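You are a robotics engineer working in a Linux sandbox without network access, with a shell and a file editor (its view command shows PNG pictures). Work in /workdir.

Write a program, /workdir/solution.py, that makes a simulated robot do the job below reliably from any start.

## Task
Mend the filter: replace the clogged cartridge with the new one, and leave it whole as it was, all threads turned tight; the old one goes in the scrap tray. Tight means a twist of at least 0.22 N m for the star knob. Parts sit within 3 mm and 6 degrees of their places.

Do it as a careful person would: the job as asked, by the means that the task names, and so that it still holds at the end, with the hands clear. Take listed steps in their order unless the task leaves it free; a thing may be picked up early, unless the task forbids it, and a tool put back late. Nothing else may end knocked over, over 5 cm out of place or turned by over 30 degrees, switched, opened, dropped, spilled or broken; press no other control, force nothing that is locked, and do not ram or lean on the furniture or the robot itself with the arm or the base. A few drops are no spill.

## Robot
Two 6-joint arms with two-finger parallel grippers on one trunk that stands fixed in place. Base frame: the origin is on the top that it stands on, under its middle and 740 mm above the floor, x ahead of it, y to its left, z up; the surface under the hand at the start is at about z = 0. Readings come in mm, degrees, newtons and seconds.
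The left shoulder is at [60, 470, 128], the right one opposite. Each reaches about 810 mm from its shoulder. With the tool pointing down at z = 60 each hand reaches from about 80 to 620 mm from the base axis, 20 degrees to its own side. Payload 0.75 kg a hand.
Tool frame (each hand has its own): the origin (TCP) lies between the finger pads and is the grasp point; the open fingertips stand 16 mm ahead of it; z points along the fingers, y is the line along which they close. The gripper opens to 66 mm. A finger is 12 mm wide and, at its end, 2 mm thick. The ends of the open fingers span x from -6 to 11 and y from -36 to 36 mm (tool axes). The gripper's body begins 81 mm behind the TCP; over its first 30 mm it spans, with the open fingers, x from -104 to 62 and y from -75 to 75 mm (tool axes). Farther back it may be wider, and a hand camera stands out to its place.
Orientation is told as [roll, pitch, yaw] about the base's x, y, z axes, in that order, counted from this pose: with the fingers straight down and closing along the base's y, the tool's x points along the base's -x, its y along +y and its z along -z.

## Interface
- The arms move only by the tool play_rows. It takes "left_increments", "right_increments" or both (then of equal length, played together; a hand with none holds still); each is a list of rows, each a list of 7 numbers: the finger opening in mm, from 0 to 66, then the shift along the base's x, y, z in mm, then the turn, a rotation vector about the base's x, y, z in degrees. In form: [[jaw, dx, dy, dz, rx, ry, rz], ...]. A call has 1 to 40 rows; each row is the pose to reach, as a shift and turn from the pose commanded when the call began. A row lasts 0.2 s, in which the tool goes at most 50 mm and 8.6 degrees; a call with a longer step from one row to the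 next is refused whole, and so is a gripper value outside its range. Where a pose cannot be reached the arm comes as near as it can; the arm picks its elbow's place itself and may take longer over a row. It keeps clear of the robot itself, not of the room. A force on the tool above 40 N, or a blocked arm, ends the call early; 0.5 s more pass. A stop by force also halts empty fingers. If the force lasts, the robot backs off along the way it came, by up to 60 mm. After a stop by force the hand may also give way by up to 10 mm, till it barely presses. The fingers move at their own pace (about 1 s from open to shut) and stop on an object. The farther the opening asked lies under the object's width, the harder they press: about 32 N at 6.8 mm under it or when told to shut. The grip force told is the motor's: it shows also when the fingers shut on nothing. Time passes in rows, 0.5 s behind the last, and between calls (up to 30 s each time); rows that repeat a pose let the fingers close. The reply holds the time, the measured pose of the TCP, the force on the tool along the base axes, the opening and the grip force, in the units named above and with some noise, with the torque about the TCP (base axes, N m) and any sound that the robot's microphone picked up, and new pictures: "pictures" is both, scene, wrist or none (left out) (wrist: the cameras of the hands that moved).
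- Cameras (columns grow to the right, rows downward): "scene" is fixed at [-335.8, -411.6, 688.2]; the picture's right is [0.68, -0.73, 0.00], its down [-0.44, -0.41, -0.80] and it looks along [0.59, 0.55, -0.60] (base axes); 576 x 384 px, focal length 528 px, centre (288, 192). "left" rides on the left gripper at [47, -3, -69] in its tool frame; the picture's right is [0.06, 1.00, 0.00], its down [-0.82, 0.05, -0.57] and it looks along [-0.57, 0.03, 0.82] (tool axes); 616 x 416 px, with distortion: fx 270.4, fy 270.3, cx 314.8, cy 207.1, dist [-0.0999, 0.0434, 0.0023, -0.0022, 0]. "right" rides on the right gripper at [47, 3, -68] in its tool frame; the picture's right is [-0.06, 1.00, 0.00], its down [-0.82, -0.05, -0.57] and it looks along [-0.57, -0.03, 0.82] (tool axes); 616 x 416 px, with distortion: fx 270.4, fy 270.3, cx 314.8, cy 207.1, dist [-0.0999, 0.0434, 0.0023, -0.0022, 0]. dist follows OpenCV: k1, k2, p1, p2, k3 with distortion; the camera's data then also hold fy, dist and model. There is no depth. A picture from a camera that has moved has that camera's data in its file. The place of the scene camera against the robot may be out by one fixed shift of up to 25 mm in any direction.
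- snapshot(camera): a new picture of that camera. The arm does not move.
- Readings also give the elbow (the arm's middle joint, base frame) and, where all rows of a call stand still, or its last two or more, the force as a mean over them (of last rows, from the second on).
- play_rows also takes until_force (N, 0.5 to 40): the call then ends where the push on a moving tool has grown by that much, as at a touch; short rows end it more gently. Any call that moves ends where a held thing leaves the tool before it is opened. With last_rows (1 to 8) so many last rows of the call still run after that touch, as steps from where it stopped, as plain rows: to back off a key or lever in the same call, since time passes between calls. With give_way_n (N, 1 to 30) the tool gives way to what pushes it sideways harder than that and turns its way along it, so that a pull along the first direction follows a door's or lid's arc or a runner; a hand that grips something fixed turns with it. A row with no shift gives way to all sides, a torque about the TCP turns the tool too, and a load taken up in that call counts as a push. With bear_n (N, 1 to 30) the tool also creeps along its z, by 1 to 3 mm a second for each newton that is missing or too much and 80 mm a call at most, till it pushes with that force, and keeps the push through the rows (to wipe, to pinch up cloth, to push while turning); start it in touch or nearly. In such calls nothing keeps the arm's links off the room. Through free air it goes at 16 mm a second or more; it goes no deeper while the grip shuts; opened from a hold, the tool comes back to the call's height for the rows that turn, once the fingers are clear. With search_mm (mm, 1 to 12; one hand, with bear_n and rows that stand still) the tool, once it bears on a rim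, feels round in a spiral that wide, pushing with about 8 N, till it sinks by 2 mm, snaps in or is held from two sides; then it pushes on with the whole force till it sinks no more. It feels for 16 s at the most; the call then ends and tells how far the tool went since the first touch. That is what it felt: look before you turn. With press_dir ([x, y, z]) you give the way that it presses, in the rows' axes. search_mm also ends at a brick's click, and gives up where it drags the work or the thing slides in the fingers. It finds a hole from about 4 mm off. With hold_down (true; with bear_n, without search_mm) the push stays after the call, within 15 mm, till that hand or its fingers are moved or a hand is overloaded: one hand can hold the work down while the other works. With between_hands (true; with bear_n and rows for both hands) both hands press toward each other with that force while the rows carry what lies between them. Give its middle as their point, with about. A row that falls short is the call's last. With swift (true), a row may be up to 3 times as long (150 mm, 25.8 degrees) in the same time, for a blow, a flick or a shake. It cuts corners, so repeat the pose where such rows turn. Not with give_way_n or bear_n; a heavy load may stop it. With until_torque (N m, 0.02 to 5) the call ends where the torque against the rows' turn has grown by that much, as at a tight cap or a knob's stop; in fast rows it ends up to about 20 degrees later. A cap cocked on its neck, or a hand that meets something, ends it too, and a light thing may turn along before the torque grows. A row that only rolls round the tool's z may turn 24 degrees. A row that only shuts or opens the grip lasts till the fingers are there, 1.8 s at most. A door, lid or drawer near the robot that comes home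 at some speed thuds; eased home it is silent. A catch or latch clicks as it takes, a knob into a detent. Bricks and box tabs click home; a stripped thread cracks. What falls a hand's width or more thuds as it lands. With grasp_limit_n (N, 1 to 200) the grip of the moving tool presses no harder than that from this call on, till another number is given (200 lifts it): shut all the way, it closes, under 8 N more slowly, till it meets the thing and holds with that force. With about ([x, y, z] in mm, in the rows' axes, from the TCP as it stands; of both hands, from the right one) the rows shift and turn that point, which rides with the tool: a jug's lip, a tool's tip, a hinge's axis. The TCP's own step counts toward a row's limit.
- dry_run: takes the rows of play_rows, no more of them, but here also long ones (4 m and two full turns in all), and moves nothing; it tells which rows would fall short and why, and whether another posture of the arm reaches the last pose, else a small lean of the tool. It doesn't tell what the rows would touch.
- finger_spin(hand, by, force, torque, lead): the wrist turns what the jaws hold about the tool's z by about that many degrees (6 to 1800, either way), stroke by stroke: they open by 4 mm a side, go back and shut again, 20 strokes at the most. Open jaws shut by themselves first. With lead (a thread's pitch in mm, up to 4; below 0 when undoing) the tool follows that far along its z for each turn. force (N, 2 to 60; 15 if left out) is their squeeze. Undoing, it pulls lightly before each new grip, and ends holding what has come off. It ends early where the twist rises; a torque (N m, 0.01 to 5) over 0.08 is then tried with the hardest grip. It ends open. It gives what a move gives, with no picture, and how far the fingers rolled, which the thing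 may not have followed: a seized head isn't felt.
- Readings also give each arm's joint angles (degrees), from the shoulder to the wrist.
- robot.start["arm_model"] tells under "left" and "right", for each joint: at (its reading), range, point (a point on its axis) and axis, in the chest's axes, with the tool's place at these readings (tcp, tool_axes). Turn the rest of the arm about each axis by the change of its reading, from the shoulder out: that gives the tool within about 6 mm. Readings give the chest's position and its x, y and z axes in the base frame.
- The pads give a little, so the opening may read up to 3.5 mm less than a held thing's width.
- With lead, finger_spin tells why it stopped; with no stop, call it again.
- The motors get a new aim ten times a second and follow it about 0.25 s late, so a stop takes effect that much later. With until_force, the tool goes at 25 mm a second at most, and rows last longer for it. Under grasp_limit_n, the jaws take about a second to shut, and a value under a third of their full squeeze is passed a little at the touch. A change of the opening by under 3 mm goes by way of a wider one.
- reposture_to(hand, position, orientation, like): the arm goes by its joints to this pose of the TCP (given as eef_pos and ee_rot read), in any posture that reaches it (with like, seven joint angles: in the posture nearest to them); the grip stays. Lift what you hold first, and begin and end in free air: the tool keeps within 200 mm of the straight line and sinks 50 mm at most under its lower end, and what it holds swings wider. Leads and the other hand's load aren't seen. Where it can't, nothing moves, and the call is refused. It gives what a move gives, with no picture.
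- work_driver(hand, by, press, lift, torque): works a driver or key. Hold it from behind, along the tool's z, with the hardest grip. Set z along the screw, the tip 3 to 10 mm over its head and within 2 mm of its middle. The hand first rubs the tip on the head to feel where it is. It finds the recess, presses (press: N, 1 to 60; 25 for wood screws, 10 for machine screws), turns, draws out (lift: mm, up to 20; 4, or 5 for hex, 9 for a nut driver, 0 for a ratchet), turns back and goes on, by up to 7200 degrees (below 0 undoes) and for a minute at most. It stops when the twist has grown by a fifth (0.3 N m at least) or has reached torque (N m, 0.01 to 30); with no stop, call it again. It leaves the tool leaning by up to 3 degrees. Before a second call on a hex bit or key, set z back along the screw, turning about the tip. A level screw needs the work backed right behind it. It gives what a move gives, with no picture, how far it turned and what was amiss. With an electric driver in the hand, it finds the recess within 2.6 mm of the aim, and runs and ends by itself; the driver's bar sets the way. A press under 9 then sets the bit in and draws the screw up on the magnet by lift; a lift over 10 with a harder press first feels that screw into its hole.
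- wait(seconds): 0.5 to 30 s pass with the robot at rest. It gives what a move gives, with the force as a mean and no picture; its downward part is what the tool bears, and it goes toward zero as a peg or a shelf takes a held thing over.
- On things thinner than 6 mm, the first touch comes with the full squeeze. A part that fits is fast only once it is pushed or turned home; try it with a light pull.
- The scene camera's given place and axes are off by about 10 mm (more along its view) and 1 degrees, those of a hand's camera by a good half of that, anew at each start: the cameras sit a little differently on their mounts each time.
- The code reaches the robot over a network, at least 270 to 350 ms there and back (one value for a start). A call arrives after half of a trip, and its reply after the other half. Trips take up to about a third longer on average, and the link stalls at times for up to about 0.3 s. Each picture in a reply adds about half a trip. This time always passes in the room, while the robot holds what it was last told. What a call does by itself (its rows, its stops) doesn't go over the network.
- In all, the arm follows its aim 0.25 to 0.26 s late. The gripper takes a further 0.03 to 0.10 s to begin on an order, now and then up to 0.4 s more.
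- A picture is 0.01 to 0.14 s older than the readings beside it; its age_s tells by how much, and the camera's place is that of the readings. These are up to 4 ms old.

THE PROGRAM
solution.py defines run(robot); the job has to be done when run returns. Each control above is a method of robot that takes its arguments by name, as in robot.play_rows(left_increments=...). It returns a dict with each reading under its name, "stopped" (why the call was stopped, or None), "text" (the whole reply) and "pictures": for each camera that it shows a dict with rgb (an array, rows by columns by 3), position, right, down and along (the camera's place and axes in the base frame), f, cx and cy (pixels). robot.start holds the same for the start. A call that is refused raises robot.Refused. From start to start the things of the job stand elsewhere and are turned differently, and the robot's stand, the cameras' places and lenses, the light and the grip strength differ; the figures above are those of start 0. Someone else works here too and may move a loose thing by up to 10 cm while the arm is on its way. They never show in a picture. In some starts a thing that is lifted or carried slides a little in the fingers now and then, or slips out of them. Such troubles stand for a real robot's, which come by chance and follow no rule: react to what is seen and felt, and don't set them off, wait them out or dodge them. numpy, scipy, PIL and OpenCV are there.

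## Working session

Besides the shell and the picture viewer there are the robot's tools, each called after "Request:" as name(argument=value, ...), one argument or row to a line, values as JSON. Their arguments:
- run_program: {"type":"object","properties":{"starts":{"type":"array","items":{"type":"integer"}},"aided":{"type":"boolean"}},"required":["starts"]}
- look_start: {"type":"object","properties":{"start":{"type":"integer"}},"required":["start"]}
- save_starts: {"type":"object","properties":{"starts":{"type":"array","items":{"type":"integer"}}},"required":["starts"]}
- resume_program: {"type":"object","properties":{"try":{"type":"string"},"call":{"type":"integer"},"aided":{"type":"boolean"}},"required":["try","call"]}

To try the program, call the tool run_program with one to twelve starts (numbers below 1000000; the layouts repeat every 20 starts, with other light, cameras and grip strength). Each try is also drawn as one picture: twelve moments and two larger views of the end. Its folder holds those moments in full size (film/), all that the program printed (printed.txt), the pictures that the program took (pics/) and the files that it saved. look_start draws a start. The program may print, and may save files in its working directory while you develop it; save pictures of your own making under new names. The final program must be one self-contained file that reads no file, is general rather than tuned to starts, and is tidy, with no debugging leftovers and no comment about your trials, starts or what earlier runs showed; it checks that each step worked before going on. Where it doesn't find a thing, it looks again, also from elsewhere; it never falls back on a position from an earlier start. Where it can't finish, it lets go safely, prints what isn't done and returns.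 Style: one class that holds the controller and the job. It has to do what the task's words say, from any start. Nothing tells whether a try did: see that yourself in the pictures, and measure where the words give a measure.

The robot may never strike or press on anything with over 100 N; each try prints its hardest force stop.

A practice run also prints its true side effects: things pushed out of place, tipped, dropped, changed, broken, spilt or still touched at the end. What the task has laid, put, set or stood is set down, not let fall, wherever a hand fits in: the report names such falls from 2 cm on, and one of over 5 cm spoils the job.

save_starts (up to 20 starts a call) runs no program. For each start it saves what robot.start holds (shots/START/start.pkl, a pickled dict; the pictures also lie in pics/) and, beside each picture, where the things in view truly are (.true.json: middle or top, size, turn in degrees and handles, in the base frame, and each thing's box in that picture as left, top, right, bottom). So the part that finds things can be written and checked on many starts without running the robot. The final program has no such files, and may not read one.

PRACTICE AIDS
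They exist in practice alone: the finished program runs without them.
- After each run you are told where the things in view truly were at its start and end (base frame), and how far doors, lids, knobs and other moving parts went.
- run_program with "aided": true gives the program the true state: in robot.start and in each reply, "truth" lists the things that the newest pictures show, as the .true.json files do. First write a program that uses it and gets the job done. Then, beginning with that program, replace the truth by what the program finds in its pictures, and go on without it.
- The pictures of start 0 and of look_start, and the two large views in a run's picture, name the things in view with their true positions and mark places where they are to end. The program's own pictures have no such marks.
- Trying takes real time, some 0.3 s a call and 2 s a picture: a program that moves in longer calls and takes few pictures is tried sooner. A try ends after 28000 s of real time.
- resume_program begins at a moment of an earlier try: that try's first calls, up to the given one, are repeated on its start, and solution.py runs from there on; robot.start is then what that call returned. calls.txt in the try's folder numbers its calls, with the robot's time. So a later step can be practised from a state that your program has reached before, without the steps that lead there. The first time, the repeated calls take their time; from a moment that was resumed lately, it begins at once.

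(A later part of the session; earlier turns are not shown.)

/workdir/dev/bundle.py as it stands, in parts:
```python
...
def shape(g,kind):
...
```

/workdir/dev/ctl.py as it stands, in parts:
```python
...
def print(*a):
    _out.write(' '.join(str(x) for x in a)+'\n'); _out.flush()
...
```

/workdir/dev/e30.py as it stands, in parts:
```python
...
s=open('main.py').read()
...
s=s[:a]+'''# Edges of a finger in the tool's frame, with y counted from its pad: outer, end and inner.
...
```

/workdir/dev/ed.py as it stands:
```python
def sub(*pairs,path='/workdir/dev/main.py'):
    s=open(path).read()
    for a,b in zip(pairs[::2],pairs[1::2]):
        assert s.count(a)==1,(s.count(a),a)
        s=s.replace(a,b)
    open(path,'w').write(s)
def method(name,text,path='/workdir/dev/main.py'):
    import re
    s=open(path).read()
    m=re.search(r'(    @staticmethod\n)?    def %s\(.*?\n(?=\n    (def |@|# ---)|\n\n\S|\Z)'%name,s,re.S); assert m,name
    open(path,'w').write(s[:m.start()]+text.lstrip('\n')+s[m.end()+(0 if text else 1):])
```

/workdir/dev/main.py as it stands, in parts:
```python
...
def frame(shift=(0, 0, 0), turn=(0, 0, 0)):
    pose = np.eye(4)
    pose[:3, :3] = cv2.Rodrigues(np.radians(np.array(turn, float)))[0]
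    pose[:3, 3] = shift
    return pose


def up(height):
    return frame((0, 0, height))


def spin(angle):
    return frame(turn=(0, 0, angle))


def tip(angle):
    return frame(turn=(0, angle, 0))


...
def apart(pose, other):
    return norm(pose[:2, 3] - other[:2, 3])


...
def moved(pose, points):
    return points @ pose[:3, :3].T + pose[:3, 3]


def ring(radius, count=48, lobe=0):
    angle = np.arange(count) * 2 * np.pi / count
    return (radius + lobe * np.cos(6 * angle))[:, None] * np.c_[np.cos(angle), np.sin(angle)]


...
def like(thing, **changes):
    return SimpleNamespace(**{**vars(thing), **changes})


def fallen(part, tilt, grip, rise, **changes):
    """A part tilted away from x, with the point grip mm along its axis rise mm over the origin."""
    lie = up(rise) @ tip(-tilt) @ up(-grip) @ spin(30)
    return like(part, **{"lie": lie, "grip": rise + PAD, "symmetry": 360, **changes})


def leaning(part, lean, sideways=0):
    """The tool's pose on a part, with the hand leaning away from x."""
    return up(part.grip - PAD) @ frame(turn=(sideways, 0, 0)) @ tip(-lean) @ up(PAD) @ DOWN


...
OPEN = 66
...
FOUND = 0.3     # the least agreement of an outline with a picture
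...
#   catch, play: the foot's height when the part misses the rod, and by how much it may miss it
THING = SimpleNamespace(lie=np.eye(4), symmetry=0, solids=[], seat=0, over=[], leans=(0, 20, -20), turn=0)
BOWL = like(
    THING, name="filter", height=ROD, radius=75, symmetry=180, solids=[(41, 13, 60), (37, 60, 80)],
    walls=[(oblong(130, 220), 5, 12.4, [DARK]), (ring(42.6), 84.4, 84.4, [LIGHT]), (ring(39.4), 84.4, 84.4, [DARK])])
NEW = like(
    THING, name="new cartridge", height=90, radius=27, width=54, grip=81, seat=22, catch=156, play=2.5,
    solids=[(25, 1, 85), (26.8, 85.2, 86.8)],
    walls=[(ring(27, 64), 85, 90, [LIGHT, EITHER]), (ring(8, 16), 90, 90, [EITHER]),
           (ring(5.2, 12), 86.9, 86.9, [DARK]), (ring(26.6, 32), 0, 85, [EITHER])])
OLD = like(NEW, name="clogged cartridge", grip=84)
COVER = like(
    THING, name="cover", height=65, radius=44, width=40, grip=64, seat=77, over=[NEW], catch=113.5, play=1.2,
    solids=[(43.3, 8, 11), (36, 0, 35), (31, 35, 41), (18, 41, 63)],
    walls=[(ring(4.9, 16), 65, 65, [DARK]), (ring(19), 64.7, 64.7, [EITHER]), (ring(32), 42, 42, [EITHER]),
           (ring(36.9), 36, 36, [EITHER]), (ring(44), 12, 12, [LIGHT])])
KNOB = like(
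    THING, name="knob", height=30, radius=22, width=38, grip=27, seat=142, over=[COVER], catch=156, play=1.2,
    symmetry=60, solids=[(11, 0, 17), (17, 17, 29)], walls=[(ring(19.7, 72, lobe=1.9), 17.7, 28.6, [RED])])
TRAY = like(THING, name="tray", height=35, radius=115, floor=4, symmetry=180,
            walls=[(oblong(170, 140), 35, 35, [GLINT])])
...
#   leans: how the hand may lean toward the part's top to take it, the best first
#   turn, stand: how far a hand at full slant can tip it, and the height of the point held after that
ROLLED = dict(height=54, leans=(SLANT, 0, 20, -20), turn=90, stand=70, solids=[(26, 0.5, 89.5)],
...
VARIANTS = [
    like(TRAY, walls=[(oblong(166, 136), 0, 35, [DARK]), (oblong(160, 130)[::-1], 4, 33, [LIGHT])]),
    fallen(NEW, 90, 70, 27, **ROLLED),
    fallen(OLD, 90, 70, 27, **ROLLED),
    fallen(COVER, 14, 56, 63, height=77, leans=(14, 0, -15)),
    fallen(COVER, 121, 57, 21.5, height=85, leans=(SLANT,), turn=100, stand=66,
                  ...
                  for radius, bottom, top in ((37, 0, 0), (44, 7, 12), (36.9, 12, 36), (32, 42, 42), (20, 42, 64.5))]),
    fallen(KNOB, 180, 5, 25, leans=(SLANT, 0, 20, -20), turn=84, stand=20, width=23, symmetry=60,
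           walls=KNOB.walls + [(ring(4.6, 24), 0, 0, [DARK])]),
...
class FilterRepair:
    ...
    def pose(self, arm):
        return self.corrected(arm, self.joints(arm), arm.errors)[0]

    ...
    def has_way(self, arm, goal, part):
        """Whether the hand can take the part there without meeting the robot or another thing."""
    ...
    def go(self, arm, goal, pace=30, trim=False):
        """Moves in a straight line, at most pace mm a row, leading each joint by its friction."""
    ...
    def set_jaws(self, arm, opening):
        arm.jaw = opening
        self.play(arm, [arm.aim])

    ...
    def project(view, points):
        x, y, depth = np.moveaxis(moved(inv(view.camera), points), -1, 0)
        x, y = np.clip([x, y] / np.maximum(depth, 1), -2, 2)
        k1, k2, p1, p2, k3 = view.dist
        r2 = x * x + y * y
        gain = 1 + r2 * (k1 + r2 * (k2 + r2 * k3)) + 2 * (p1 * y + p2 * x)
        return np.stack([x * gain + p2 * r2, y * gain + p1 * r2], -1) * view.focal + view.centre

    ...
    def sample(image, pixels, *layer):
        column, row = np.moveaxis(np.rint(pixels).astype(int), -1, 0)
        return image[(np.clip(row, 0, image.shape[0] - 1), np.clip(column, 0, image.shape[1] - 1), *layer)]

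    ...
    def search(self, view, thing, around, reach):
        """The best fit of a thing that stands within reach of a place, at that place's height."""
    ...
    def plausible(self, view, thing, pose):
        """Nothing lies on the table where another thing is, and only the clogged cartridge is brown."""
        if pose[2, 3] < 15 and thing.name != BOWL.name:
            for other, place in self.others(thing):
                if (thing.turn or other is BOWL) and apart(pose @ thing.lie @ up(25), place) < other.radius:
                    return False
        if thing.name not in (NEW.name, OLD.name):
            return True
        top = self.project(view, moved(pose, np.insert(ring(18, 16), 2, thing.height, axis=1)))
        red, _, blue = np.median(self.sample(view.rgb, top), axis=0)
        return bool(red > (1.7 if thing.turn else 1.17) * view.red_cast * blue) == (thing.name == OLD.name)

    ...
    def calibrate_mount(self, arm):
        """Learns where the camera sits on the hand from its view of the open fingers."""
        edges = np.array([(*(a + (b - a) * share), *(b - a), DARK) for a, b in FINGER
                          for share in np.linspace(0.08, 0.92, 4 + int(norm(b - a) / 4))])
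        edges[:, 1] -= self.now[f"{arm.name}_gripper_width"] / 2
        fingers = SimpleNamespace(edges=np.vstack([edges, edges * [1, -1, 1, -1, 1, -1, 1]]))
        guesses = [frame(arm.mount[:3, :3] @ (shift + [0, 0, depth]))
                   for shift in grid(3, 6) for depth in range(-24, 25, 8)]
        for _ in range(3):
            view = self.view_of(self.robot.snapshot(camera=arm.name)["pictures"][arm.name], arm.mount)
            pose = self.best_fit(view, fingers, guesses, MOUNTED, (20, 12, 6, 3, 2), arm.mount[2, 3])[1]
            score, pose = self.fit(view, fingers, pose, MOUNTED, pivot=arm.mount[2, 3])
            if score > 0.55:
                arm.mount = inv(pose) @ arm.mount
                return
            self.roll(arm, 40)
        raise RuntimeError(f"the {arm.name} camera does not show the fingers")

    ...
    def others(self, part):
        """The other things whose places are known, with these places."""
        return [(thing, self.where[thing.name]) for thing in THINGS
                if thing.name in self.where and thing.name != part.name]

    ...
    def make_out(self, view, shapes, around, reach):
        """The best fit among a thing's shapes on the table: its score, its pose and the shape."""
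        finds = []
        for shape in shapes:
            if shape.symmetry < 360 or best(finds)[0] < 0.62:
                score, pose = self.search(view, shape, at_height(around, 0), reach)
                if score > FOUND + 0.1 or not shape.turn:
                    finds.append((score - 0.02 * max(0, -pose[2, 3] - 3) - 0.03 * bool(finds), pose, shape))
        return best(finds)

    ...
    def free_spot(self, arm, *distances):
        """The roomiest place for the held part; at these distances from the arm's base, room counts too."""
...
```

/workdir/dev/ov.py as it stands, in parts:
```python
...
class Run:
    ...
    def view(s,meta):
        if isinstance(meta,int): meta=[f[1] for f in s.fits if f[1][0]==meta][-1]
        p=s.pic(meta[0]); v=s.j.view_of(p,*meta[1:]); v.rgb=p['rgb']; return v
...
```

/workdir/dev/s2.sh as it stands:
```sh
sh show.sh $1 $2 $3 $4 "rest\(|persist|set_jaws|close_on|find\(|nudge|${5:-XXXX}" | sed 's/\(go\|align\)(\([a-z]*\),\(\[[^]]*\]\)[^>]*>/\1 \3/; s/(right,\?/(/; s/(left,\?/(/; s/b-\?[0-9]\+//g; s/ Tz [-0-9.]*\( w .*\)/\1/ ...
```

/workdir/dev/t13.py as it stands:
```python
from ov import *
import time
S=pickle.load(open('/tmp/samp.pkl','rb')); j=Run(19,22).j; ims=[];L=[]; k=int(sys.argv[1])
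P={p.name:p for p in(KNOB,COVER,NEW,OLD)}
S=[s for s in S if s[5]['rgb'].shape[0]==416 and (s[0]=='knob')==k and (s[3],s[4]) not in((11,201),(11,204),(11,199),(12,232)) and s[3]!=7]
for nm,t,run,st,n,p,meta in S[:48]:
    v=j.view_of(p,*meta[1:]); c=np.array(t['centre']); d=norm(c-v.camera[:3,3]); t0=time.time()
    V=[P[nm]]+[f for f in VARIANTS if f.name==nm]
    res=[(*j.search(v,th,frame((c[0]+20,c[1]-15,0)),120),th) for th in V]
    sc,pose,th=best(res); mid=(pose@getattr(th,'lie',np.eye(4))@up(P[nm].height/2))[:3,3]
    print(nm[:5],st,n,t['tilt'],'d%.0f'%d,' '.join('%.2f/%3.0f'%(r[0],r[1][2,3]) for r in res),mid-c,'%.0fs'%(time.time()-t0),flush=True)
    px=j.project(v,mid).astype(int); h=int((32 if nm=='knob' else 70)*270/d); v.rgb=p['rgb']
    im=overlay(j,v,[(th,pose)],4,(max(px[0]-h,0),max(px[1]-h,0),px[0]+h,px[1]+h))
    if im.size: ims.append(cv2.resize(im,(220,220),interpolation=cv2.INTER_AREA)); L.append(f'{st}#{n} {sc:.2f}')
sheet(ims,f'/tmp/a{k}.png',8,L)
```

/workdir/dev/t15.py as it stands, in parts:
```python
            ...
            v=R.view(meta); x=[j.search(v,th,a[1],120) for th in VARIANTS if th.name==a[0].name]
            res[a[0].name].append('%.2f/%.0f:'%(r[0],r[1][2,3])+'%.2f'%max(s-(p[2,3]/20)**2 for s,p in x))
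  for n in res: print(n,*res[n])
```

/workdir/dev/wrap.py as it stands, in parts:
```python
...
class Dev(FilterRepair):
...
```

```bash
cd /workdir/dev; python - <<'E'
from ed import *
sub('''        top = self.project(view, moved(pose, np.insert(ring(18, 16), 2, thing.height, axis=1)))
        red, _, blue = np.median(self.sample(view.rgb, top), axis=0)
''','''        inside = self.project(view, moved(pose @ thing.lie, np.insert(ring(18, 16), 2, thing.height, axis=1)))
        red, _, blue = np.median(self.sample(view.rgb, inside), axis=0)
''','fingers = SimpleNamespace(edges=','fingers = like(THING, edges=')
E
cat > t19.py <<'E'
from ov import *
P={p.name:p for p in(KNOB,COVER,NEW,OLD,TRAY)}
res={n:[] for n in P}
run,sts=((18,range(32,44)),(20,range(44,56)))[int(sys.argv[1])]
for st in sts:
    R=Run(run,st); j=R.j; seen=set()
    for kind,meta,a,k,r,truth in R.fits:
        if kind=='search' and a[2]==120 and a[0].name in P and r[0]>.3 and meta[0] not in seen:
            seen.add(meta[0]); th=P[a[0].name]; shapes=[th]+[s for s in VARIANTS if s.name==th.name]
            v=R.view(meta); sc,p,sh=j.make_out(v,shapes,a[1],120)
            x=''
            if th is KNOB: s2=j.search(v,shapes[1],a[1],120); x='(%.2f/%.0f)'%(s2[0],s2[1][2,3])
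            i=[s is sh for s in shapes].index(True)
            res[th.name].append('%.2f/%.0f'%(sc,p[2,3])+x+(f'<<{st}:v{i}' if i else ''))
for n in res: print(n,*res[n])
E
export OMP_NUM_THREADS=1; (python t19.py 0 > /tmp/o0 & python t19.py 1 > /tmp/o1; wait); cat /tmp/o0 /tmp/o1; python t13.py 0 | grep -v cover
```

```text
knob 0.79/-3(0.39/6) 0.80/-3(0.51/7) 0.81/-1(0.53/8) 0.82/-2(0.53/9) 0.81/-3(0.41/5) 0.80/-1(0.54/8) 0.80/-3(0.55/7) 0.81/-2(0.51/6) 0.81/-0(0.52/6) 0.78/1(0.46/5) 0.81/-1(0.52/8) 0.80/-0(0.55/9) 0.82/-2(0.56/8) 0.79/-1(0.53/7)
cover 0.66/0 0.70/-1 0.71/1 0.65/1 0.64/1 0.70/1 0.72/-0 0.71/-0 0.72/0 0.65/0 0.70/-0 0.74/-0 0.76/3 0.72/1 0.70/-0 0.74/0
new cartridge 0.81/-0 0.81/-0 0.79/0 0.82/-1 0.82/-0 0.76/-2 0.73/-0 0.73/-1 0.75/0 0.76/-1 0.77/0 0.77/0 0.79/-1 0.76/-1 0.60/-0 0.77/-1 0.77/-1 0.77/-0 0.77/-0 0.78/-1 0.77/0 0.76/0 0.74/0 0.75/-1 0.76/-1 0.73/-1 0.75/-2 0.74/1 0.79/-0 0.77/-1 0.79/-0 0.80/-1 0.74/0 0.72/0 0.77/1 0.77/0
clogged cartridge 0.67/2 0.62/4 0.68/3 0.66/3 0.67/3 0.63/2 0.67/2 0.65/3 0.64/1 0.68/2
tray 0.58/-5<<32:v1 0.62/-5<<32:v1 0.63/-5<<33:v1 0.59/-6<<33:v1 0.44/-4<<34:v1 0.64/-4<<34:v1 0.63/-5<<34:v1 0.65/-1 0.60/-2 0.62/-4<<36:v1 0.62/-4<<36:v1 0.65/-5<<36:v1 0.64/-5<<37:v1 0.51/-6<<37:v1 0.63/-4 0.60/-4 0.70/-4<<39:v1 0.61/-5<<39:v1 0.57/-5<<39:v1 0.53/-4<<40:v1 0.59/-5<<40:v1 0.62/-5<<40:v1 0.42/-4<<41:v1 0.45/-2 0.48/-9<<41:v1 0.50/-2 0.64/-5<<42:v1 0.67/-4<<42:v1
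knob 0.80/-3(0.43/6) 0.81/-2(0.52/9) 0.85/0(0.50/12) 0.86/2(0.54/12) 0.57/-4(0.19/-0)<<46:v2 0.79/-2(0.51/6) 0.81/-2(0.55/8) 0.81/-0(0.55/11) 0.82/-3(0.54/8) 0.81/-0(0.51/8) 0.81/-3(0.52/7) 0.81/-3(0.40/5) 0.81/-1(0.52/6)
cover 0.73/-1 0.71/0 0.70/-0 0.70/-0 0.72/-0 0.72/-0 0.73/1 0.73/-0 0.75/2 0.70/1 0.70/1 0.70/1 0.63/0 0.70/0 0.74/1 0.70/2 0.69/1<<52:v1 0.69/1<<52:v1 0.70/-1 0.68/1 0.67/1 0.70/1 0.63/1 0.72/1
new cartridge 0.76/1 0.75/1 0.75/1 0.69/-1 0.75/-1 0.77/-0 0.80/-1 0.76/0 0.77/-1 0.73/-1 0.77/-1 0.78/-1 0.79/-0 0.77/0 0.78/-0 0.77/-0 0.79/-0 0.78/0 0.77/1 0.73/1 0.78/1 0.80/-0 0.81/-0 0.78/-1 0.74/-1 0.73/-1 0.72/0 0.55/1 0.78/-0 0.80/-0 0.79/0
clogged cartridge 0.65/2 0.68/2 0.70/2 0.63/3 0.67/4 0.64/1 0.63/4 0.70/1 0.67/4 0.70/2 0.63/3
tray 0.56/-6<<44:v1 0.61/-7<<44:v1 0.58/-7<<44:v1 0.51/-1 0.57/-8<<45:v1 0.51/-4<<47:v1 0.62/-4<<47:v1 0.53/-6<<48:v1 0.47/-6<<48:v1 0.50/-1 0.60/-3<<49:v1 0.65/-3<<49:v1 0.56/-8<<50:v1 0.55/-10<<50:v1 0.34/0 0.54/-4<<51:v1 0.54/-2 0.58/5<<52:v1 0.57/5<<52:v1 0.58/-6<<53:v1 0.57/-7<<53:v1 0.60/-3<<54:v1 0.59/-3<<54:v1 0.64/-2 0.55/-2
clogg 39 185 90 d417 0.03/  2 0.53/ -3 [-8.  -0.6 -1.7] 2s
clogg 39 187 90 d300 0.02/ -0 0.52/ -1 [-8.4  0.9 -0.5] 2s
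clogg 39 191 90 d378 0.11/  1 0.66/ -2 [-8.8  1.3 -0.8] 2s
clogg 39 195 90 d376 -0.00/  0 0.49/ -2 [-9.1 -2.  -0.7] 2s
clogg 39 201 90 d339 0.21/ -1 0.42/  0 [-1.4 20.1  1. ] 1s
clogg 12 194 90 d381 0.06/  0 0.68/ -1 [-3.8  4.4 -1.1] 2s
clogg 12 196 90 d386 0.00/  1 0.61/ -2 [-7.2 -1.1 -1.6] 2s
clogg 12 198 90 d274 0.04/ -0 0.68/ -0 [-4.1  4.8 -0.4] 2s
clogg 12 200 90 d266 -0.00/  0 0.61/ -1 [-6.   4.  -0.8] 2s
clogg 12 203 90 d175 0.11/ -1 0.70/  0 [-4.   4.5  0.4] 2s
new c 12 223 90 d388 0.42/  1 0.54/  2 [-1.6 -8.4  1.6] 2s
new c 12 225 90 d368 0.41/  2 0.52/  2 [ 0.5 -9.4  2.2] 2s
new c 12 227 90 d281 0.25/ -1 0.60/  3 [-0.2 -8.   2.6] 2s
new c 12 229 90 d268 0.40/ -0 0.47/  2 [-2.5 -4.9  2. ] 2s
```

```bash
cd /workdir/dev; python - <<'E'
from ed import *
sub('''                if score > FOUND + 0.1 or not shape.turn:
                    finds.append((score - 0.02 * max(0, -pose[2, 3] - 3) - 0.03 * bool(finds), pose, shape))
''','''                finds.append((score - shape.doubt, pose, shape))
''','leans=(0, 20, -20), turn=0)','leans=(0, 20, -20), turn=0, doubt=0)',
'"symmetry": 360, **changes','"symmetry": 360, "doubt": 0.1, **changes',
'width=23, symmetry=60,','width=23, symmetry=60, doubt=-0.05,',
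'''#   turn, stand:''','''#   doubt: what is taken off the agreement, for an outline that other things mimic
#   turn, stand:''',
'''        if pose[2, 3] < 15 and thing.name != BOWL.name:
            for other, place in self.others(thing):
                if (thing.turn or other is BOWL) and apart(pose @ thing.lie @ up(25), place) < other.radius:
                    return False
''','''        if pose[2, 3] < 15 and thing.name not in (BOWL.name, TRAY.name):
            middle = pose @ thing.lie @ up(25)
            if any(apart(middle, place) < other.radius for other, place in self.others(thing) if other is not TRAY):
                return False
''')
E
cat > drop2.py <<'E'


PLAN = {0: [("knob", 60, 50), ("new cartridge", 25, 45)], 1: [("cover", 60, 75), ("clogged cartridge", 25, 45)],
        2: [("knob", 100, 20), ("cover", 70, 70)], 3: [("knob", 45, 65), ("clogged cartridge", 30, -40), ("new cartridge", 30, -40)]}


def carry(self, arm, place):
    if not hasattr(self, "plan"):
        self.rng = np.random.default_rng(int(abs(self.robot.start["left_joint angles"][0]) * 1000 + abs(arm.errors[0]) * 1e5))
        self.plan = {n: (h, t) for n, h, t in PLAN[int(self.rng.integers(4))]}
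    if arm.held.name in self.plan and not arm.held.turn:
        h, t = self.plan.pop(arm.held.name)
        spot = self.free_spot(arm, 200, 290, 380)
        spot = spot @ frame((280 - apart(spot, arm.base), 0, 0))
        FilterRepair.carry(self, arm, spot)
        g = arm.held.grip
        for k in range(50):
            goal = up(h + g) @ spot @ spin(self.rng.uniform(-60, 60)) @ tip(-t * (1 - k / 200)) @ leaning(arm.held, 0) @ up(g)
            if self.has_way(arm, goal, arm.held):
                break
        self.go(arm, goal)
        print("DROP", arm.held.name, h, t)
        self.set_jaws(arm, OPEN)
    FilterRepair.carry(self, arm, place)


Dev.carry = carry
Dev.tighten = lambda self, arm: None
Dev.knob_rise_ = FilterRepair.knob_rise
_inst = Dev.install
def install(self, arm, part):
    if part is KNOB:
        self.knob_rise = lambda: 0
    _inst(self, arm, part)
Dev.install = install
E
cat main.py wrap.py drop2.py > ../solution.py; python -c "import main"
```

```text
(no output)
```

Request:
run_program(
  starts=[1,2,3,4],
  aided=true,
)

```text
start 1: the program ran to its end; ended at 642 s after 268 calls; force stops 0; side effects: none; picture: runs/022_start1/film.png
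truly, at the start (base frame, mm): new cartridge middle [153.0, -256.0, 45.0], turned 37.0 degrees; filter cover middle [240.0, -50.0, 110.0], turned -90.0 degrees; star knob middle [240.0, -50.0, 157.0], turned -90.0 degrees; filter scrap top [162.0, 208.0, 4.0], turned -54.0 degrees; oil filter bowl middle [240.0, -50.0, 78.0], turned -90.0 degrees; oil filter leaflet middle [503.0, -165.0, 133.0], turned -92.0 degrees; scrap tray middle [162.0, 208.0, 18.0], turned -54.0 degrees
truly, at the end (base frame, mm): new cartridge middle [153.0, -256.0, 45.0], turned 37.0 degrees; filter cover middle [254.0, -509.0, 33.0], turned -1.0 degrees; star knob middle [246.0, -381.0, 15.0], turned -6.0 degrees; clogged cartridge middle [240.0, -50.0, 67.0], turned -90.0 degrees; filter scrap top [162.0, 208.0, 4.0], turned -54.0 degrees; scrap tray middle [162.0, 208.0, 18.0], turned -54.0 degrees; oil filter leaflet middle [503.0, -165.0, 133.0], turned -92.0 degrees
Done: take off the knob
DROP cover 60 75
cover: it is not between the fingers
cover: it is not where it was
cover: it is not where it was
cover: it is not where it was
cover: it is not where it was
cover: it is not where it was
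cover: it is not where it was
cover: it is not where it was
cover: it is not where it was
cover: it is not where it was
cover: it is not where it was
cover: it is not where it was
Stopped: the cover went wrong time and again. Not done: take off the cover, put the clogged cartridge in the tray, fit the new cartridge, refit the cover, tighten the knob.
The right hand is not clear: a joint of the right arm would be at its end.
clock 642.1 calls 269 cpu 109

start 2: the program ran to its end; ended at 776 s after 340 calls; force stops 0; side effects: none; picture: runs/022_start2/film.png
truly, at the start (base frame, mm): new cartridge middle [105.0, -147.0, 45.0], turned -138.0 degrees; filter cover middle [240.0, -50.0, 110.0], turned -90.0 degrees; star knob middle [240.0, -50.0, 157.0], turned -90.0 degrees; filter scrap top [256.0, 180.0, 4.0], turned -85.0 degrees; oil filter bowl middle [240.0, -50.0, 78.0], turned -90.0 degrees; scrap tray middle [256.0, 180.0, 18.0], turned -85.0 degrees; oil filter leaflet middle [540.0, 45.0, 133.0], turned -87.0 degrees
truly, at the end (base frame, mm): new cartridge middle [105.0, -147.0, 45.0], turned -138.0 degrees; filter cover middle [240.0, -50.0, 110.0], turned -90.0 degrees; star knob middle [322.0, -330.0, 15.0], turned -134.0 degrees; filter scrap top [256.0, 180.0, 4.0], turned -85.0 degrees; scrap tray middle [256.0, 180.0, 18.0], turned -85.0 degrees
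DROP knob 60 50
knob: it is not between the fingers
knob: it is not between the fingers
knob: it is not between the fingers
knob: it is not where it was
knob: it is not between the fingers
knob: it is not between the fingers
knob: it is not between the fingers
knob: it is not between the fingers
knob: it is not between the fingers
knob: it is not between the fingers
knob: it is not between the fingers
knob: it is not between the fingers
Stopped: the knob went wrong time and again. Not done: take off the knob, take off the cover, put the clogged cartridge in the tray, fit the new cartridge, refit the cover, tighten the knob.
clock 775.5 calls 341 cpu 52

start 3: the program ran to its end; ended at 964 s after 429 calls; force stops 0; side effects: none; picture: runs/022_start3/film.png
truly, at the start (base frame, mm): new cartridge middle [213.0, -242.0, 45.0], turned -124.0 degrees; filter cover middle [190.0, 0.0, 110.0], turned -90.0 degrees; star knob middle [190.0, 0.0, 157.0], turned -90.0 degrees; filter scrap top [289.0, 230.0, 4.0], turned -88.0 degrees; oil filter bowl middle [190.0, 0.0, 78.0], turned -90.0 degrees; scrap tray middle [289.0, 230.0, 18.0], turned -88.0 degrees; oil filter leaflet middle [514.0, -86.0, 133.0], turned -92.0 degrees
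truly, at the end (base frame, mm): new cartridge middle [190.0, 0.0, 67.0], turned -106.0 degrees; filter cover middle [190.0, 0.0, 110.0], turned -91.0 degrees; star knob middle [190.0, 0.0, 165.0], turned -75.0 degrees; clogged cartridge middle [290.0, 227.0, 49.0], turned 149.0 degrees; filter scrap top [289.0, 230.0, 4.0], turned -88.0 degrees; scrap tray middle [289.0, 230.0, 18.0], turned -88.0 degrees
Done: take off the knob
DROP cover 60 75
cover: it is not between the fingers
cover: it is not where it was
Done: take off the cover
DROP clogged cartridge 25 45
clogged cartridge: it is not between the fingers
Done: put the clogged cartridge in the tray
Done: fit the new cartridge
Done: refit the cover
Done: tighten the knob
clock 964.0 calls 430 cpu 120

start 4: the program ran to its end; ended at 541 s after 246 calls; force stops 0; side effects: filter cover is still touched; picture: runs/022_start4/film.png
truly, at the start (base frame, mm): new cartridge middle [169.0, 330.0, 45.0], turned -138.0 degrees; filter cover middle [160.0, 50.0, 110.0], turned 90.0 degrees; star knob middle [160.0, 50.0, 157.0], turned 90.0 degrees; filter scrap top [55.0, -192.0, 4.0], turned 117.0 degrees; oil filter bowl middle [160.0, 50.0, 78.0], turned 90.0 degrees
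truly, at the end (base frame, mm): new cartridge middle [169.0, 330.0, 45.0], turned -138.0 degrees; filter cover middle [268.0, 504.0, 67.0], turned -118.0 degrees; star knob middle [321.0, 416.0, 15.0], turned -102.0 degrees; clogged cartridge middle [160.0, 50.0, 67.0], turned 90.0 degrees; filter scrap top [55.0, -192.0, 4.0], turned 117.0 degrees
Done: take off the knob
DROP cover 60 75
cover: it is not between the fingers
cover: the left arm was stopped: out of reach
cover: the left arm was stopped: out of reach
cover: the left arm was stopped: out of reach
cover: the left arm was stopped: out of reach
cover: the left arm was stopped: out of reach
cover: the left arm was stopped: out of reach
cover: the left arm was stopped: out of reach
cover: the left arm was stopped: out of reach
cover: the left arm was stopped: out of reach
cover: the left arm was stopped: out of reach
cover: the left arm was stopped: out of reach
Stopped: the cover went wrong time and again. Not done: take off the cover, put the clogged cartridge in the tray, fit the new cartridge, refit the cover, tighten the knob.
The left hand is not clear: the left arm was stopped: out of reach.
clock 540.6 calls 237 cpu 43
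```

```bash
cd /workdir/dev; f(){ n=$(grep -n "RAISED" ../runs/0$1_start$2/out.txt | head -1 | cut -d: -f1); tail -n +$((n+${4:-0})) ../runs/0$1_start$2/out.txt | grep -v "nudge\|park RAISED\|pick_up RAISED\|take RAISED\|set_right RAISED" | sed 's/\(go\|align\)(\([a-z]*\),\(\[[^]]*\]\)[^>]*>/\1 \3/; s/(right,\?/(/; s/(left,\?/(/; s/ Tz [-0-9.]*\( w .*\)/\1/; s/  */ /g' | cut -c1-175 | head -$3; }; declare -f f > f.sh; f 22 1 50; echo; f 22 2 50; echo; f 22 4 55
```

```text
# 146 342s set_jaws RAISED RuntimeError it is not between the fingers
# 146 342s recover()
# 147 343s ease() -> [ 337.2 -503.3 119.8]t[-55.1 -3.5]b-177 F[-0.5 0.7 1.2] w 66.0
# 148 344s set_jaws(66) -> [ 337.2 -503.3 119.8]t[-55.1 -3.5]b-177 F[-0.3 0.4 1.8] w 66.0
# 149 348s go [ 337.2 -503.3 205. ] [ 337.4 -504.5 205. ]t[-55. -3.5]b-175 F[-1.3 -1.4 -3.4] w 66.0
# 150 349s park(cover)
# 150 349s pick_up(cover)
# 150 349s find(cover)
# 151 355s go [ 292.5 -497.9 205. ] [ 293.4 -498.1 206.6]t[-0. 0.3]b173 F[-3.3 0.5 -3.3] w 66.0
# 152 355s search(cover,[ 337.2 -503.3 0. ]t[-55.1 -3.5]b-177,120) -> (0.48,[ 268.9 -516. 1.3]t[-0.4 -0. ]b2) TRUE [ 254. -509. 33.]
# 152 355s search(cover,[ 337.2 -503.3 0. ]t[-55.1 -3.5]b-177,120) -> (0.37,[ 263.2 -507.2 4.8]t[-0. -0.1]b-99) TRUE [ 254. -509. 33.]
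# 152 355s search(cover,[ 337.2 -503.3 0. ]t[-55.1 -3.5]b-177,120) -> (0.51,[ 285.7 -539.3 -3.3]t[-0.1 0.1]b130) TRUE [ 254. -509. 33.]
# 153 362s go [ 226.1 -506.5 205. ] [ 224.3 -504.6 205.1]t[-0. -0.2]b168 F[ 2.8 -0.1 2. ] w 66.0
# 154 362s search(cover,[ 268.9 -516. 0. ]t[-0.4 -0. ]b2,120) -> (0.22,[ 279.2 -505.3 1.2]t[-0.2 0. ]b1) TRUE [ 254. -509. 33.]
# 154 362s search(cover,[ 268.9 -516. 0. ]t[-0.4 -0. ]b2,120) -> (0.41,[ 267.6 -518.1 8.4]t[0. 0.1]b76) TRUE [ 254. -509. 33.]
# 154 362s search(cover,[ 268.9 -516. 0. ]t[-0.4 -0. ]b2,120) -> (0.62,[ 296.7 -538.9 -4.5]t[ 0.1 -0.1]b139) TRUE [ 254. -509. 33.]
# 155 370s go [ 253.5 -526.3 205. ] [ 253.6 -527. 206.1]t[-0.3 0.1]b164 F[-3.5 1.6 -2.5] w 66.0
# 156 370s search(cover,[ 296.7 -538.9 0. ]t[ 0.1 -0.1]b139,120) -> (0.35,[ 277.4 -511.6 2.2]t[ 0.5 -0. ]b3) TRUE [ 254. -509. 33.]
# 156 370s search(cover,[ 296.7 -538.9 0. ]t[ 0.1 -0.1]b139,120) -> (0.41,[ 265.9 -513.4 0.1]t[-0.2 0.1]b10) TRUE [ 254. -509. 33.]
# 156 370s search(cover,[ 296.7 -538.9 0. ]t[ 0.1 -0.1]b139,120) -> (0.58,[ 300.3 -528.3 -2.1]t[-0. 0.]b157) TRUE [ 254. -509. 33.]
# 156 370s set_right(cover)
# 156 370s has_way([ 305.3 -530.4 25.4]t[ 35.3 -15. ]b-23,cover) -> False
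# 157 370s has_way([ 305.3 -530.4 25.4]t[ 35.3 -15. ]b157,cover) -> True
# 157 370s take(cover,0,[-5.4 0. 27.4]t[-38.3 -0. ]b0)
# 157 370s approach(cover,0,[-5.4 0. 27.4]t[-38.3 -0. ]b0)
# 158 379s go [ 305.3 -530.4 201. ] [ 306. -530.5 201.5]t[ 35.1 -15.1]b157 F[-3.4 1.1 -1.7] w 66.0
# 159 381s go [ 305.3 -530.4 113.9] [ 304.9 -531.1 112.7]t[ 35.1 -14.9]b157 F[ 0.7 -1.6 1.8] w 66.0
# 160 381s search(cover,[ 300.3 -528.3 -2.1]t[-0. 0.]b157,10) -> (0.23,[ 294.6 -522.2 -4.3]t[-0. 0.]b149) TRUE [ 254. -509. 33.]
# 160 381s approach RAISED RuntimeError it is not where it was
# 160 381s recover()
# 161 384s ease() -> [ 304.8 -531.2 112.2]t[ 35.1 -14.8]b157 F[-1.2 1.2 -0.2] w 66.0
# 162 385s set_jaws(66) -> [ 304.9 -531.2 112.3]t[ 35.1 -14.8]b157 F[-1.9 0.6 -0.5] w 66.0
# 163 388s go [ 304.9 -531.2 205. ] [ 305.9 -531.2 204.9]t[ 35. -15.1]b157 F[ 0.4 0.1 -3. ] w 66.0
# 164 390s park(cover)
# 164 390s pick_up(cover)
# 164 390s find(cover)
# 165 393s go [ 256.6 -517.7 205. ] [ 257.3 -518.1 204.8]t[0.1 0.2]b166 F[ 3.1 -1.6 2.7] w 66.0
# 166 393s search(cover,[ 300.3 -528.3 0. ]t[-0. 0.]b157,120) -> (0.34,[ 276.6 -512.7 0.9]t[-0.3 -0.1]b-0) TRUE [ 254. -509. 33.]
# 166 393s search(cover,[ 300.3 -528.3 0. ]t[-0. 0.]b157,120) -> (0.44,[ 254.8 -509.9 4.2]t[-0.3 0. ]b6) TRUE [ 254. -509. 33.]
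# 166 393s search(cover,[ 300.3 -528.3 0. ]t[-0. 0.]b157,120) -> (0.57,[ 300.4 -526.9 -0.2]t[-0. 0.]b156) TRUE [ 254. -509. 33.]
# 166 393s set_right(cover)
# 166 393s has_way([ 305.2 -529. 27.2]t[ 35. -15.6]b-24,cover) -> False
# 167 393s has_way([ 305.2 -529. 27.2]t[ 35. -15.6]b156,cover) -> True
# 167 393s take(cover,0,[-5.4 0. 27.4]t[-38.3 -0. ]b0)
# 167 393s approach(cover,0,[-5.4 0. 27.4]t[-38.3 -0. ]b0)
# 168 404s go [ 305.2 -529. 201. ] [ 306.7 -529. 201.4]t[ 35. -15.7]b156 F[-4.3 1.5 -1.6] w 66.0
# 169 406s go [ 305.2 -529. 115.7] [ 306.4 -529.7 114.3]t[ 34.8 -15.5]b156 F[0.9 0. 2.5] w 66.0
# 170 406s search(cover,[ 300.4 -526.9 -0.2]t[-0. 0.]b156,10) -> (0.21,[ 302.1 -509.7 1. ]t[ 0. -0.]b179) TRUE [ 254. -509. 33.]
# 170 406s approach RAISED RuntimeError it is not where it was
# 170 406s recover()

# 118 283s set_jaws RAISED RuntimeError it is not between the fingers
# 118 283s recover()
# 119 284s ease() -> [ 310.8 -346.1 85.4]t[-32. -29.6]b-137 F[-0.6 0. -0.7] w 66.0
# 120 285s set_jaws(66) -> [ 310.8 -346. 85.4]t[-32. -29.6]b-137 F[-0.3 1. -1.2] w 66.0
# 121 290s go [ 310.8 -346. 205. ] [ 311.1 -346.3 207.1]t[-32.1 -29.5]b-137 F[-1.2 -0.7 -2.8] w 66.0
# 122 291s park(knob)
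# 122 291s pick_up(knob)
# 122 291s find(knob)
# 123 295s go [ 270.4 -366. 205. ] [ 271.4 -366.1 206. ]t[ 0. -0.2]b-154 F[-2.8 -1.2 -3.5] w 66.0
# 124 295s search(knob,[ 310.8 -346.1 0. ]t[-32. -29.6]b-137,120) -> (0.81,[ 270.6 -384.5 -10.7]t[-0.1 0. ]b43) TRUE [ 272. -377. 15.]
# 124 295s search(knob,[ 310.8 -346.1 0. ]t[-32. -29.6]b-137,120) -> (0.82,[ 271.5 -384.4 -0.7]t[-0.3 -0. ]b73) TRUE [ 272. -377. 15.]
# 125 299s go [ 229.8 -401.3 205. ] [ 229.5 -402.4 205.4]t[0. 0.2]b-158 F[2.6 1.4 0.8] w 66.0
# 126 299s search(knob,[ 271.5 -384.4 0. ]t[-0.3 -0. ]b73,120) -> (0.68,[ 269.1 -385.3 -4.9]t[-0. 0.]b44) TRUE [ 272. -377. 15.]
# 126 299s search(knob,[ 271.5 -384.4 0. ]t[-0.3 -0. ]b73,120) -> (0.77,[ 272.4 -384.3 -3.2]t[-0.2 -0.1]b12) TRUE [ 272. -377. 15.]
# 126 299s set_right(knob)
# 127 299s has_way([ 267.1 -385.4 27.7]t[-37.5 -8.1]b-168,knob) -> True
# 127 299s take(knob,0,[-5.4 0. 30.9]t[-38.3 -0. ]b180)
# 127 299s approach(knob,0,[-5.4 0. 30.9]t[-38.3 -0. ]b180)
# 128 304s go [ 267.1 -385.4 201. ] [ 267.3 -385.4 201.8]t[-37.7 -8. ]b-168 F[1.9 2.3 2.4] w 66.0
# 129 307s go [ 267.1 -385.4 57.7] [ 267.3 -384.6 58.4]t[-37.5 -8.5]b-168 F[0.3 2.6 1.4] w 66.0
# 130 307s search(knob,[ 272.4 -384.3 -3.2]t[-0.2 -0.1]b12,10) -> (0.58,[ 273.1 -382.5 -2.6]t[ 0. -0.1]b16) TRUE [ 272. -377. 15.]
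# 131 310s go [ 268. -383.9 58.4] [ 268.5 -383.3 58.8]t[-37. -10.6]b-164 F[2.4 2.9 0.8] w 66.0
# 131 310s align [ 268. -383.9 58.4] [ 268.5 -383.3 58.8]t[-37. -10.6]b-164 F[2.4 2.9 0.8] w 66.0
# 132 313s go [ 268. -383.9 28.3] [ 267.7 -382.1 28.1]t[-36.7 -10.6]b-164 F[ 1.3 -0.5 -0.2] w 66.0
# 133 313s search(knob,[ 273.1 -382.5 -2.6]t[ 0. -0.1]b16,10) -> (0.48,[ 271.6 -381.8 -0.8]t[0. 0.]b13) TRUE [ 272. -377. 15.]
# 134 315s go [ 266.3 -383. 30.2] [ 266.3 -383.2 29.1]t[-37.3 -8.3]b-167 F[-0.5 0.9 -3. ] w 66.0
# 134 315s align [ 266.3 -383. 30.2] [ 266.3 -383.2 29.1]t[-37.3 -8.3]b-167 F[-0.5 0.9 -3. ] w 66.0
# 135 317s set_jaws(0) -> [ 267. -382.5 30.8]t[-37.5 -8.6]b-167 F[-0.5 -0.4 0.4] w 42.5
# 135 317s recover()
# 136 318s ease() -> [ 266.7 -382.6 30.5]t[-37.4 -8.5]b-167 F[-1.1 0.9 0.5] w 42.5
# 137 320s set_jaws(66) -> [ 266.2 -383. 30.1]t[-37.3 -8.3]b-167 F[-0.6 -2.2 -0.6] w 66.0
# 138 326s go [ 266.2 -383. 205. ] [ 266.4 -382.3 207.7]t[-37.3 -8.6]b-168 F[-0.3 1.1 -3.2] w 66.0
# 139 328s park(knob)
# 139 328s pick_up(knob)
# 139 328s find(knob)
# 140 331s go [ 230. -399.1 205. ] [ 230.5 -398.4 206.3]t[-0.3 -0. ]b-157 F[-2.6 -0.2 -3.3] w 66.0
# 141 331s search(knob,[ 271.6 -381.8 0. ]t[0. 0.]b13,120) -> (0.68,[ 268.4 -383.7 -6.3]t[-0. 0.]b47) TRUE [ 272. -376. 15.]
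# 141 331s search(knob,[ 271.6 -381.8 0. ]t[0. 0.]b13,120) -> (0.77,[ 272. -382.8 -3.2]t[-0.2 -0.1]b72) TRUE [ 272. -376. 15.]
# 141 331s set_right(knob)
# 142 331s has_way([ 266.8 -383.9 27.7]t[-37.5 -7.9]b-168,knob) -> True
# 142 331s take(knob,0,[-5.4 0. 30.9]t[-38.3 -0. ]b180)
# 142 331s approach(knob,0,[-5.4 0. 30.9]t[-38.3 -0. ]b180)
# 143 338s go [ 266.8 -383.9 57.7] [ 267.8 -383.7 59.2]t[-37.5 -8.2]b-168 F[-0.7 1.7 1.9] w 66.0
# 144 338s search(knob,[ 272. -382.8 -3.2]t[-0.2 -0.1]b72,10) -> (0.60,[ 271.8 -381.4 -1.5]t[-0.1 0. ]b13) TRUE [ 272. -376. 15.]
# 144 338s align [ 266.6 -382.6 59.2] [ 267.8 -383.7 59.2]t[-37.5 -8.2]b-168 F[-0.7 1.7 1.9] w 66.0
# 145 342s go [ 266.6 -382.6 29.4] [ 266.8 -382.1 30.8]t[-37.5 -8.4]b-167 F[-0.1 1.8 1. ] w 66.0
# 146 342s search(knob,[ 271.8 -381.4 -1.5]t[-0.1 0. ]b13,10) -> (0.52,[ 271.4 -381.8 -0.9]t[0.1 0.1]b13) TRUE [ 272. -376. 15.]
# 146 342s align [ 266.2 -383. 30. ] [ 266.8 -382.1 30.8]t[-37.5 -8.4]b-167 F[-0.1 1.8 1. ] w 66.0
# 147 345s set_jaws(0) -> [ 266.3 -381.6 29.5]t[-37.3 -8.4]b-168 F[ 1. -0.8 4.1] w 42.5
# 147 345s recover()

# 151 348s set_jaws RAISED RuntimeError it is not between the fingers
# 151 348s recover()
# 152 350s ease() -> [338.2 503.1 121.4]t[-43. 34.7]b142 F[0.4 0. 0.5] w 66.1
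# 153 351s set_jaws(66) -> [338.2 503.1 121.3]t[-43. 34.7]b142 F[ 0. -0.3 1.4] w 66.1
# 154 354s go [338.2 503.1 205. ] [338.5 502.8 205.5]t[-42.7 35. ]b142 F[ 0.2 0.9 -2.2] w 66.1
# 155 356s park(cover)
# 155 356s pick_up(cover)
# 155 356s find(cover)
# 156 363s go [293.5 497.8 205. ] [294. 498.8 204.5]t[-0.1 -0. ]b-173 F[4.5 0.6 2.3] w 66.1
# 157 363s search(cover,[338.2 503.1 0. ]t[-43. 34.7]b142,120) -> (0.09,[334.3 476.1 -0. ]t[-0. -0.]b0) TRUE [235. 574. 34.]
# 157 363s search(cover,[338.2 503.1 0. ]t[-43. 34.7]b142,120) -> (0.13,[247.7 559.7 0.9]t[ 0.2 -0. ]b-166) TRUE [235. 574. 34.]
# 157 363s search(cover,[338.2 503.1 0. ]t[-43. 34.7]b142,120) -> (0.51,[266.3 555.9 -1.4]t[-0.4 0.3]b139) TRUE [235. 574. 34.]
# 158 370s go [224.8 538.6 205. ] [224.4 539.3 205.8]t[ 0.4 -0.1]b-157 F[3.5 1.3 0.7] w 66.1
# 159 370s search(cover,[266.3 555.9 0. ]t[-0.4 0.3]b139,120) -> (0.05,[242.7 600.1 0.7]t[-0.1 0.1]b-0) TRUE [235. 574. 34.]
# 159 370s search(cover,[266.3 555.9 0. ]t[-0.4 0.3]b139,120) -> (0.11,[234.9 593.5 -0.8]t[-0. -0.]b95) TRUE [235. 574. 34.]
# 159 370s search(cover,[266.3 555.9 0. ]t[-0.4 0.3]b139,120) -> (0.62,[267.9 555.7 -0.6]t[-0.6 0.5]b138) TRUE [235. 574. 34.]
# 159 370s set_right(cover)
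# 160 370s has_way([271.9 552.1 26.8]t[ 28.7 -25.4]b-42,cover) -> True
# 160 370s take(cover,0,[-5.4 0. 27.4]t[-38.3 -0. ]b180)
# 160 370s approach(cover,0,[-5.4 0. 27.4]t[-38.3 -0. ]b180)
# 161 384s go [271.9 552.1 201. ] [273.1 551.7 201.1]t[ 28.6 -25.3]b-41 F[-3.1 0.8 -1. ] w 66.1
# 162 387s go [271.9 552.1 115.3] [272.5 551. 114.3]t[ 28.5 -25.3]b-42 F[0.8 0.8 2.1] w 66.1
# 163 387s search(cover,[267.9 555.7 -0.6]t[-0.6 0.5]b138,10) -> (0.54,[265.5 557.2 1.5]t[-0.7 0.6]b139) TRUE [235. 574. 34.]
# 164 389s go [269.5 553.7 114.3] [269.8 553.1 113.4]t[ 29. -25.]b-41 F[1.7 0. 0.5] w 66.1
# 164 389s align [269.5 553.7 114.3] [269.8 553.1 113.4]t[ 29. -25.]b-41 F[1.7 0. 0.5] w 66.1
# 165 394s go [269.5 553.7 28.9] [270.2 553.5 28.4]t[ 28.9 -25.1]b-41 F[ 0.7 -0.6 2. ] w 66.1
# 166 394s search(cover,[265.5 557.2 1.5]t[-0.7 0.6]b139,10) -> (0.56,[265.2 558.2 1.8]t[-0.2 0.1]b139) TRUE [235. 574. 34.]
# 167 396s align [269.3 554.7 29.3] [268.6 554.8 29.2]t[ 29.3 -25.2]b-41 F[ 0.3 0.5 -0.5] w 66.1
# 168 398s set_jaws(0) -> [268.3 554.9 29.1]t[ 29.4 -25.3]b-41 F[ 1. -1.4 0.3] w 38.4
# 169 401s go [268.3 554.9 77.3] [268.9 554.1 75.2]t[ 29.4 -25.2]b-41 F[-0.1 1.1 -4.7] w 38.4
# 169 401s free_spot(200,290,380) -> [262.2 494. 0. ]t[0. 0.]b7
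# 170 409s go [261.5 556. 77.3] [260.1 555.2 75.9]t[-35.5 -15.1]b-157 F[ 0.9 1.1 -0.1] w 38.4
REFUSED reposture_to it found no way there; nothing moved
# 171 411s go RAISED RuntimeError the left arm was stopped: out of reach
# 171 411s recover()
# 172 412s ease() -> [256.9 544.9 73.2]t[-35.6 -13.4]b-159 F[-0.6 0.6 -4. ] w 38.4
# 173 414s go [256.9 544.9 77.4] [259.2 544.3 80. ]t[-35.6 -13.4]b-159 F[ 1.1 1.3 -5.5] w 38.4
# 173 414s free_spot() -> [262.2 494. 0. ]t[0. 0.]b7
# 174 416s go [257.7 493.9 77.3] [258.4 494.2 77.6]t[-38.3 -4.6]b-173 F[ 0.3 0.4 -1.1] w 38.4
# 174 416s lower([258.2 492.1 27.3]t[-32.9 -20.4]b-148,50)
# 175 419s go [258.2 492.1 71.3] [259.6 493.6 73.4]t[-33.1 -20.6]b-148 F[ 1.3 -2.2 0.2] w 38.4
# 176 421s go [258.2 492.1 64.3] [260.8 492.6 67. ]t[-33.4 -20.3]b-148 F[ 0. -0.4 1.2] w 38.4
# 178 424s go RAISED RuntimeError the left arm was stopped: out of reach
# 178 424s lower RAISED RuntimeError the left arm was stopped: out of reach
# 178 424s recover RAISED RuntimeError the left arm was stopped: out of reach
# 178 424s recover()
# 179 425s ease() -> [262.3 492.4 65.2]t[-33.4 -20.2]b-148 F[-1.1 2.1 2. ] w 38.4
# 180 427s go [262.3 492.4 77.3] [262. 492.4 76.9]t[-33.1 -20.2]b-148 F[ 0.4 0.6 -5.8] w 38.4
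# 180 427s free_spot() -> [262.2 494. 0. ]t[0. 0.]b7
# 181 430s go [257.7 493.9 77.3] [256.7 492.8 75.4]t[-38.3 -4.5]b-174 F[ 3.1 0.1 -1.4] w 38.4
# 181 430s lower([258.2 492.1 27.3]t[-32.9 -20.4]b-148,50)
# 182 433s go [258.2 492.1 71.3] [257.4 492.4 70.6]t[-32.8 -20.6]b-148 F[1.2 0.8 0.5] w 38.4
REFUSED reposture_to it found no way there; nothing moved
# 183 435s go RAISED RuntimeError the left arm was stopped: out of reach
# 183 435s lower RAISED RuntimeError the left arm was stopped: out of reach
```

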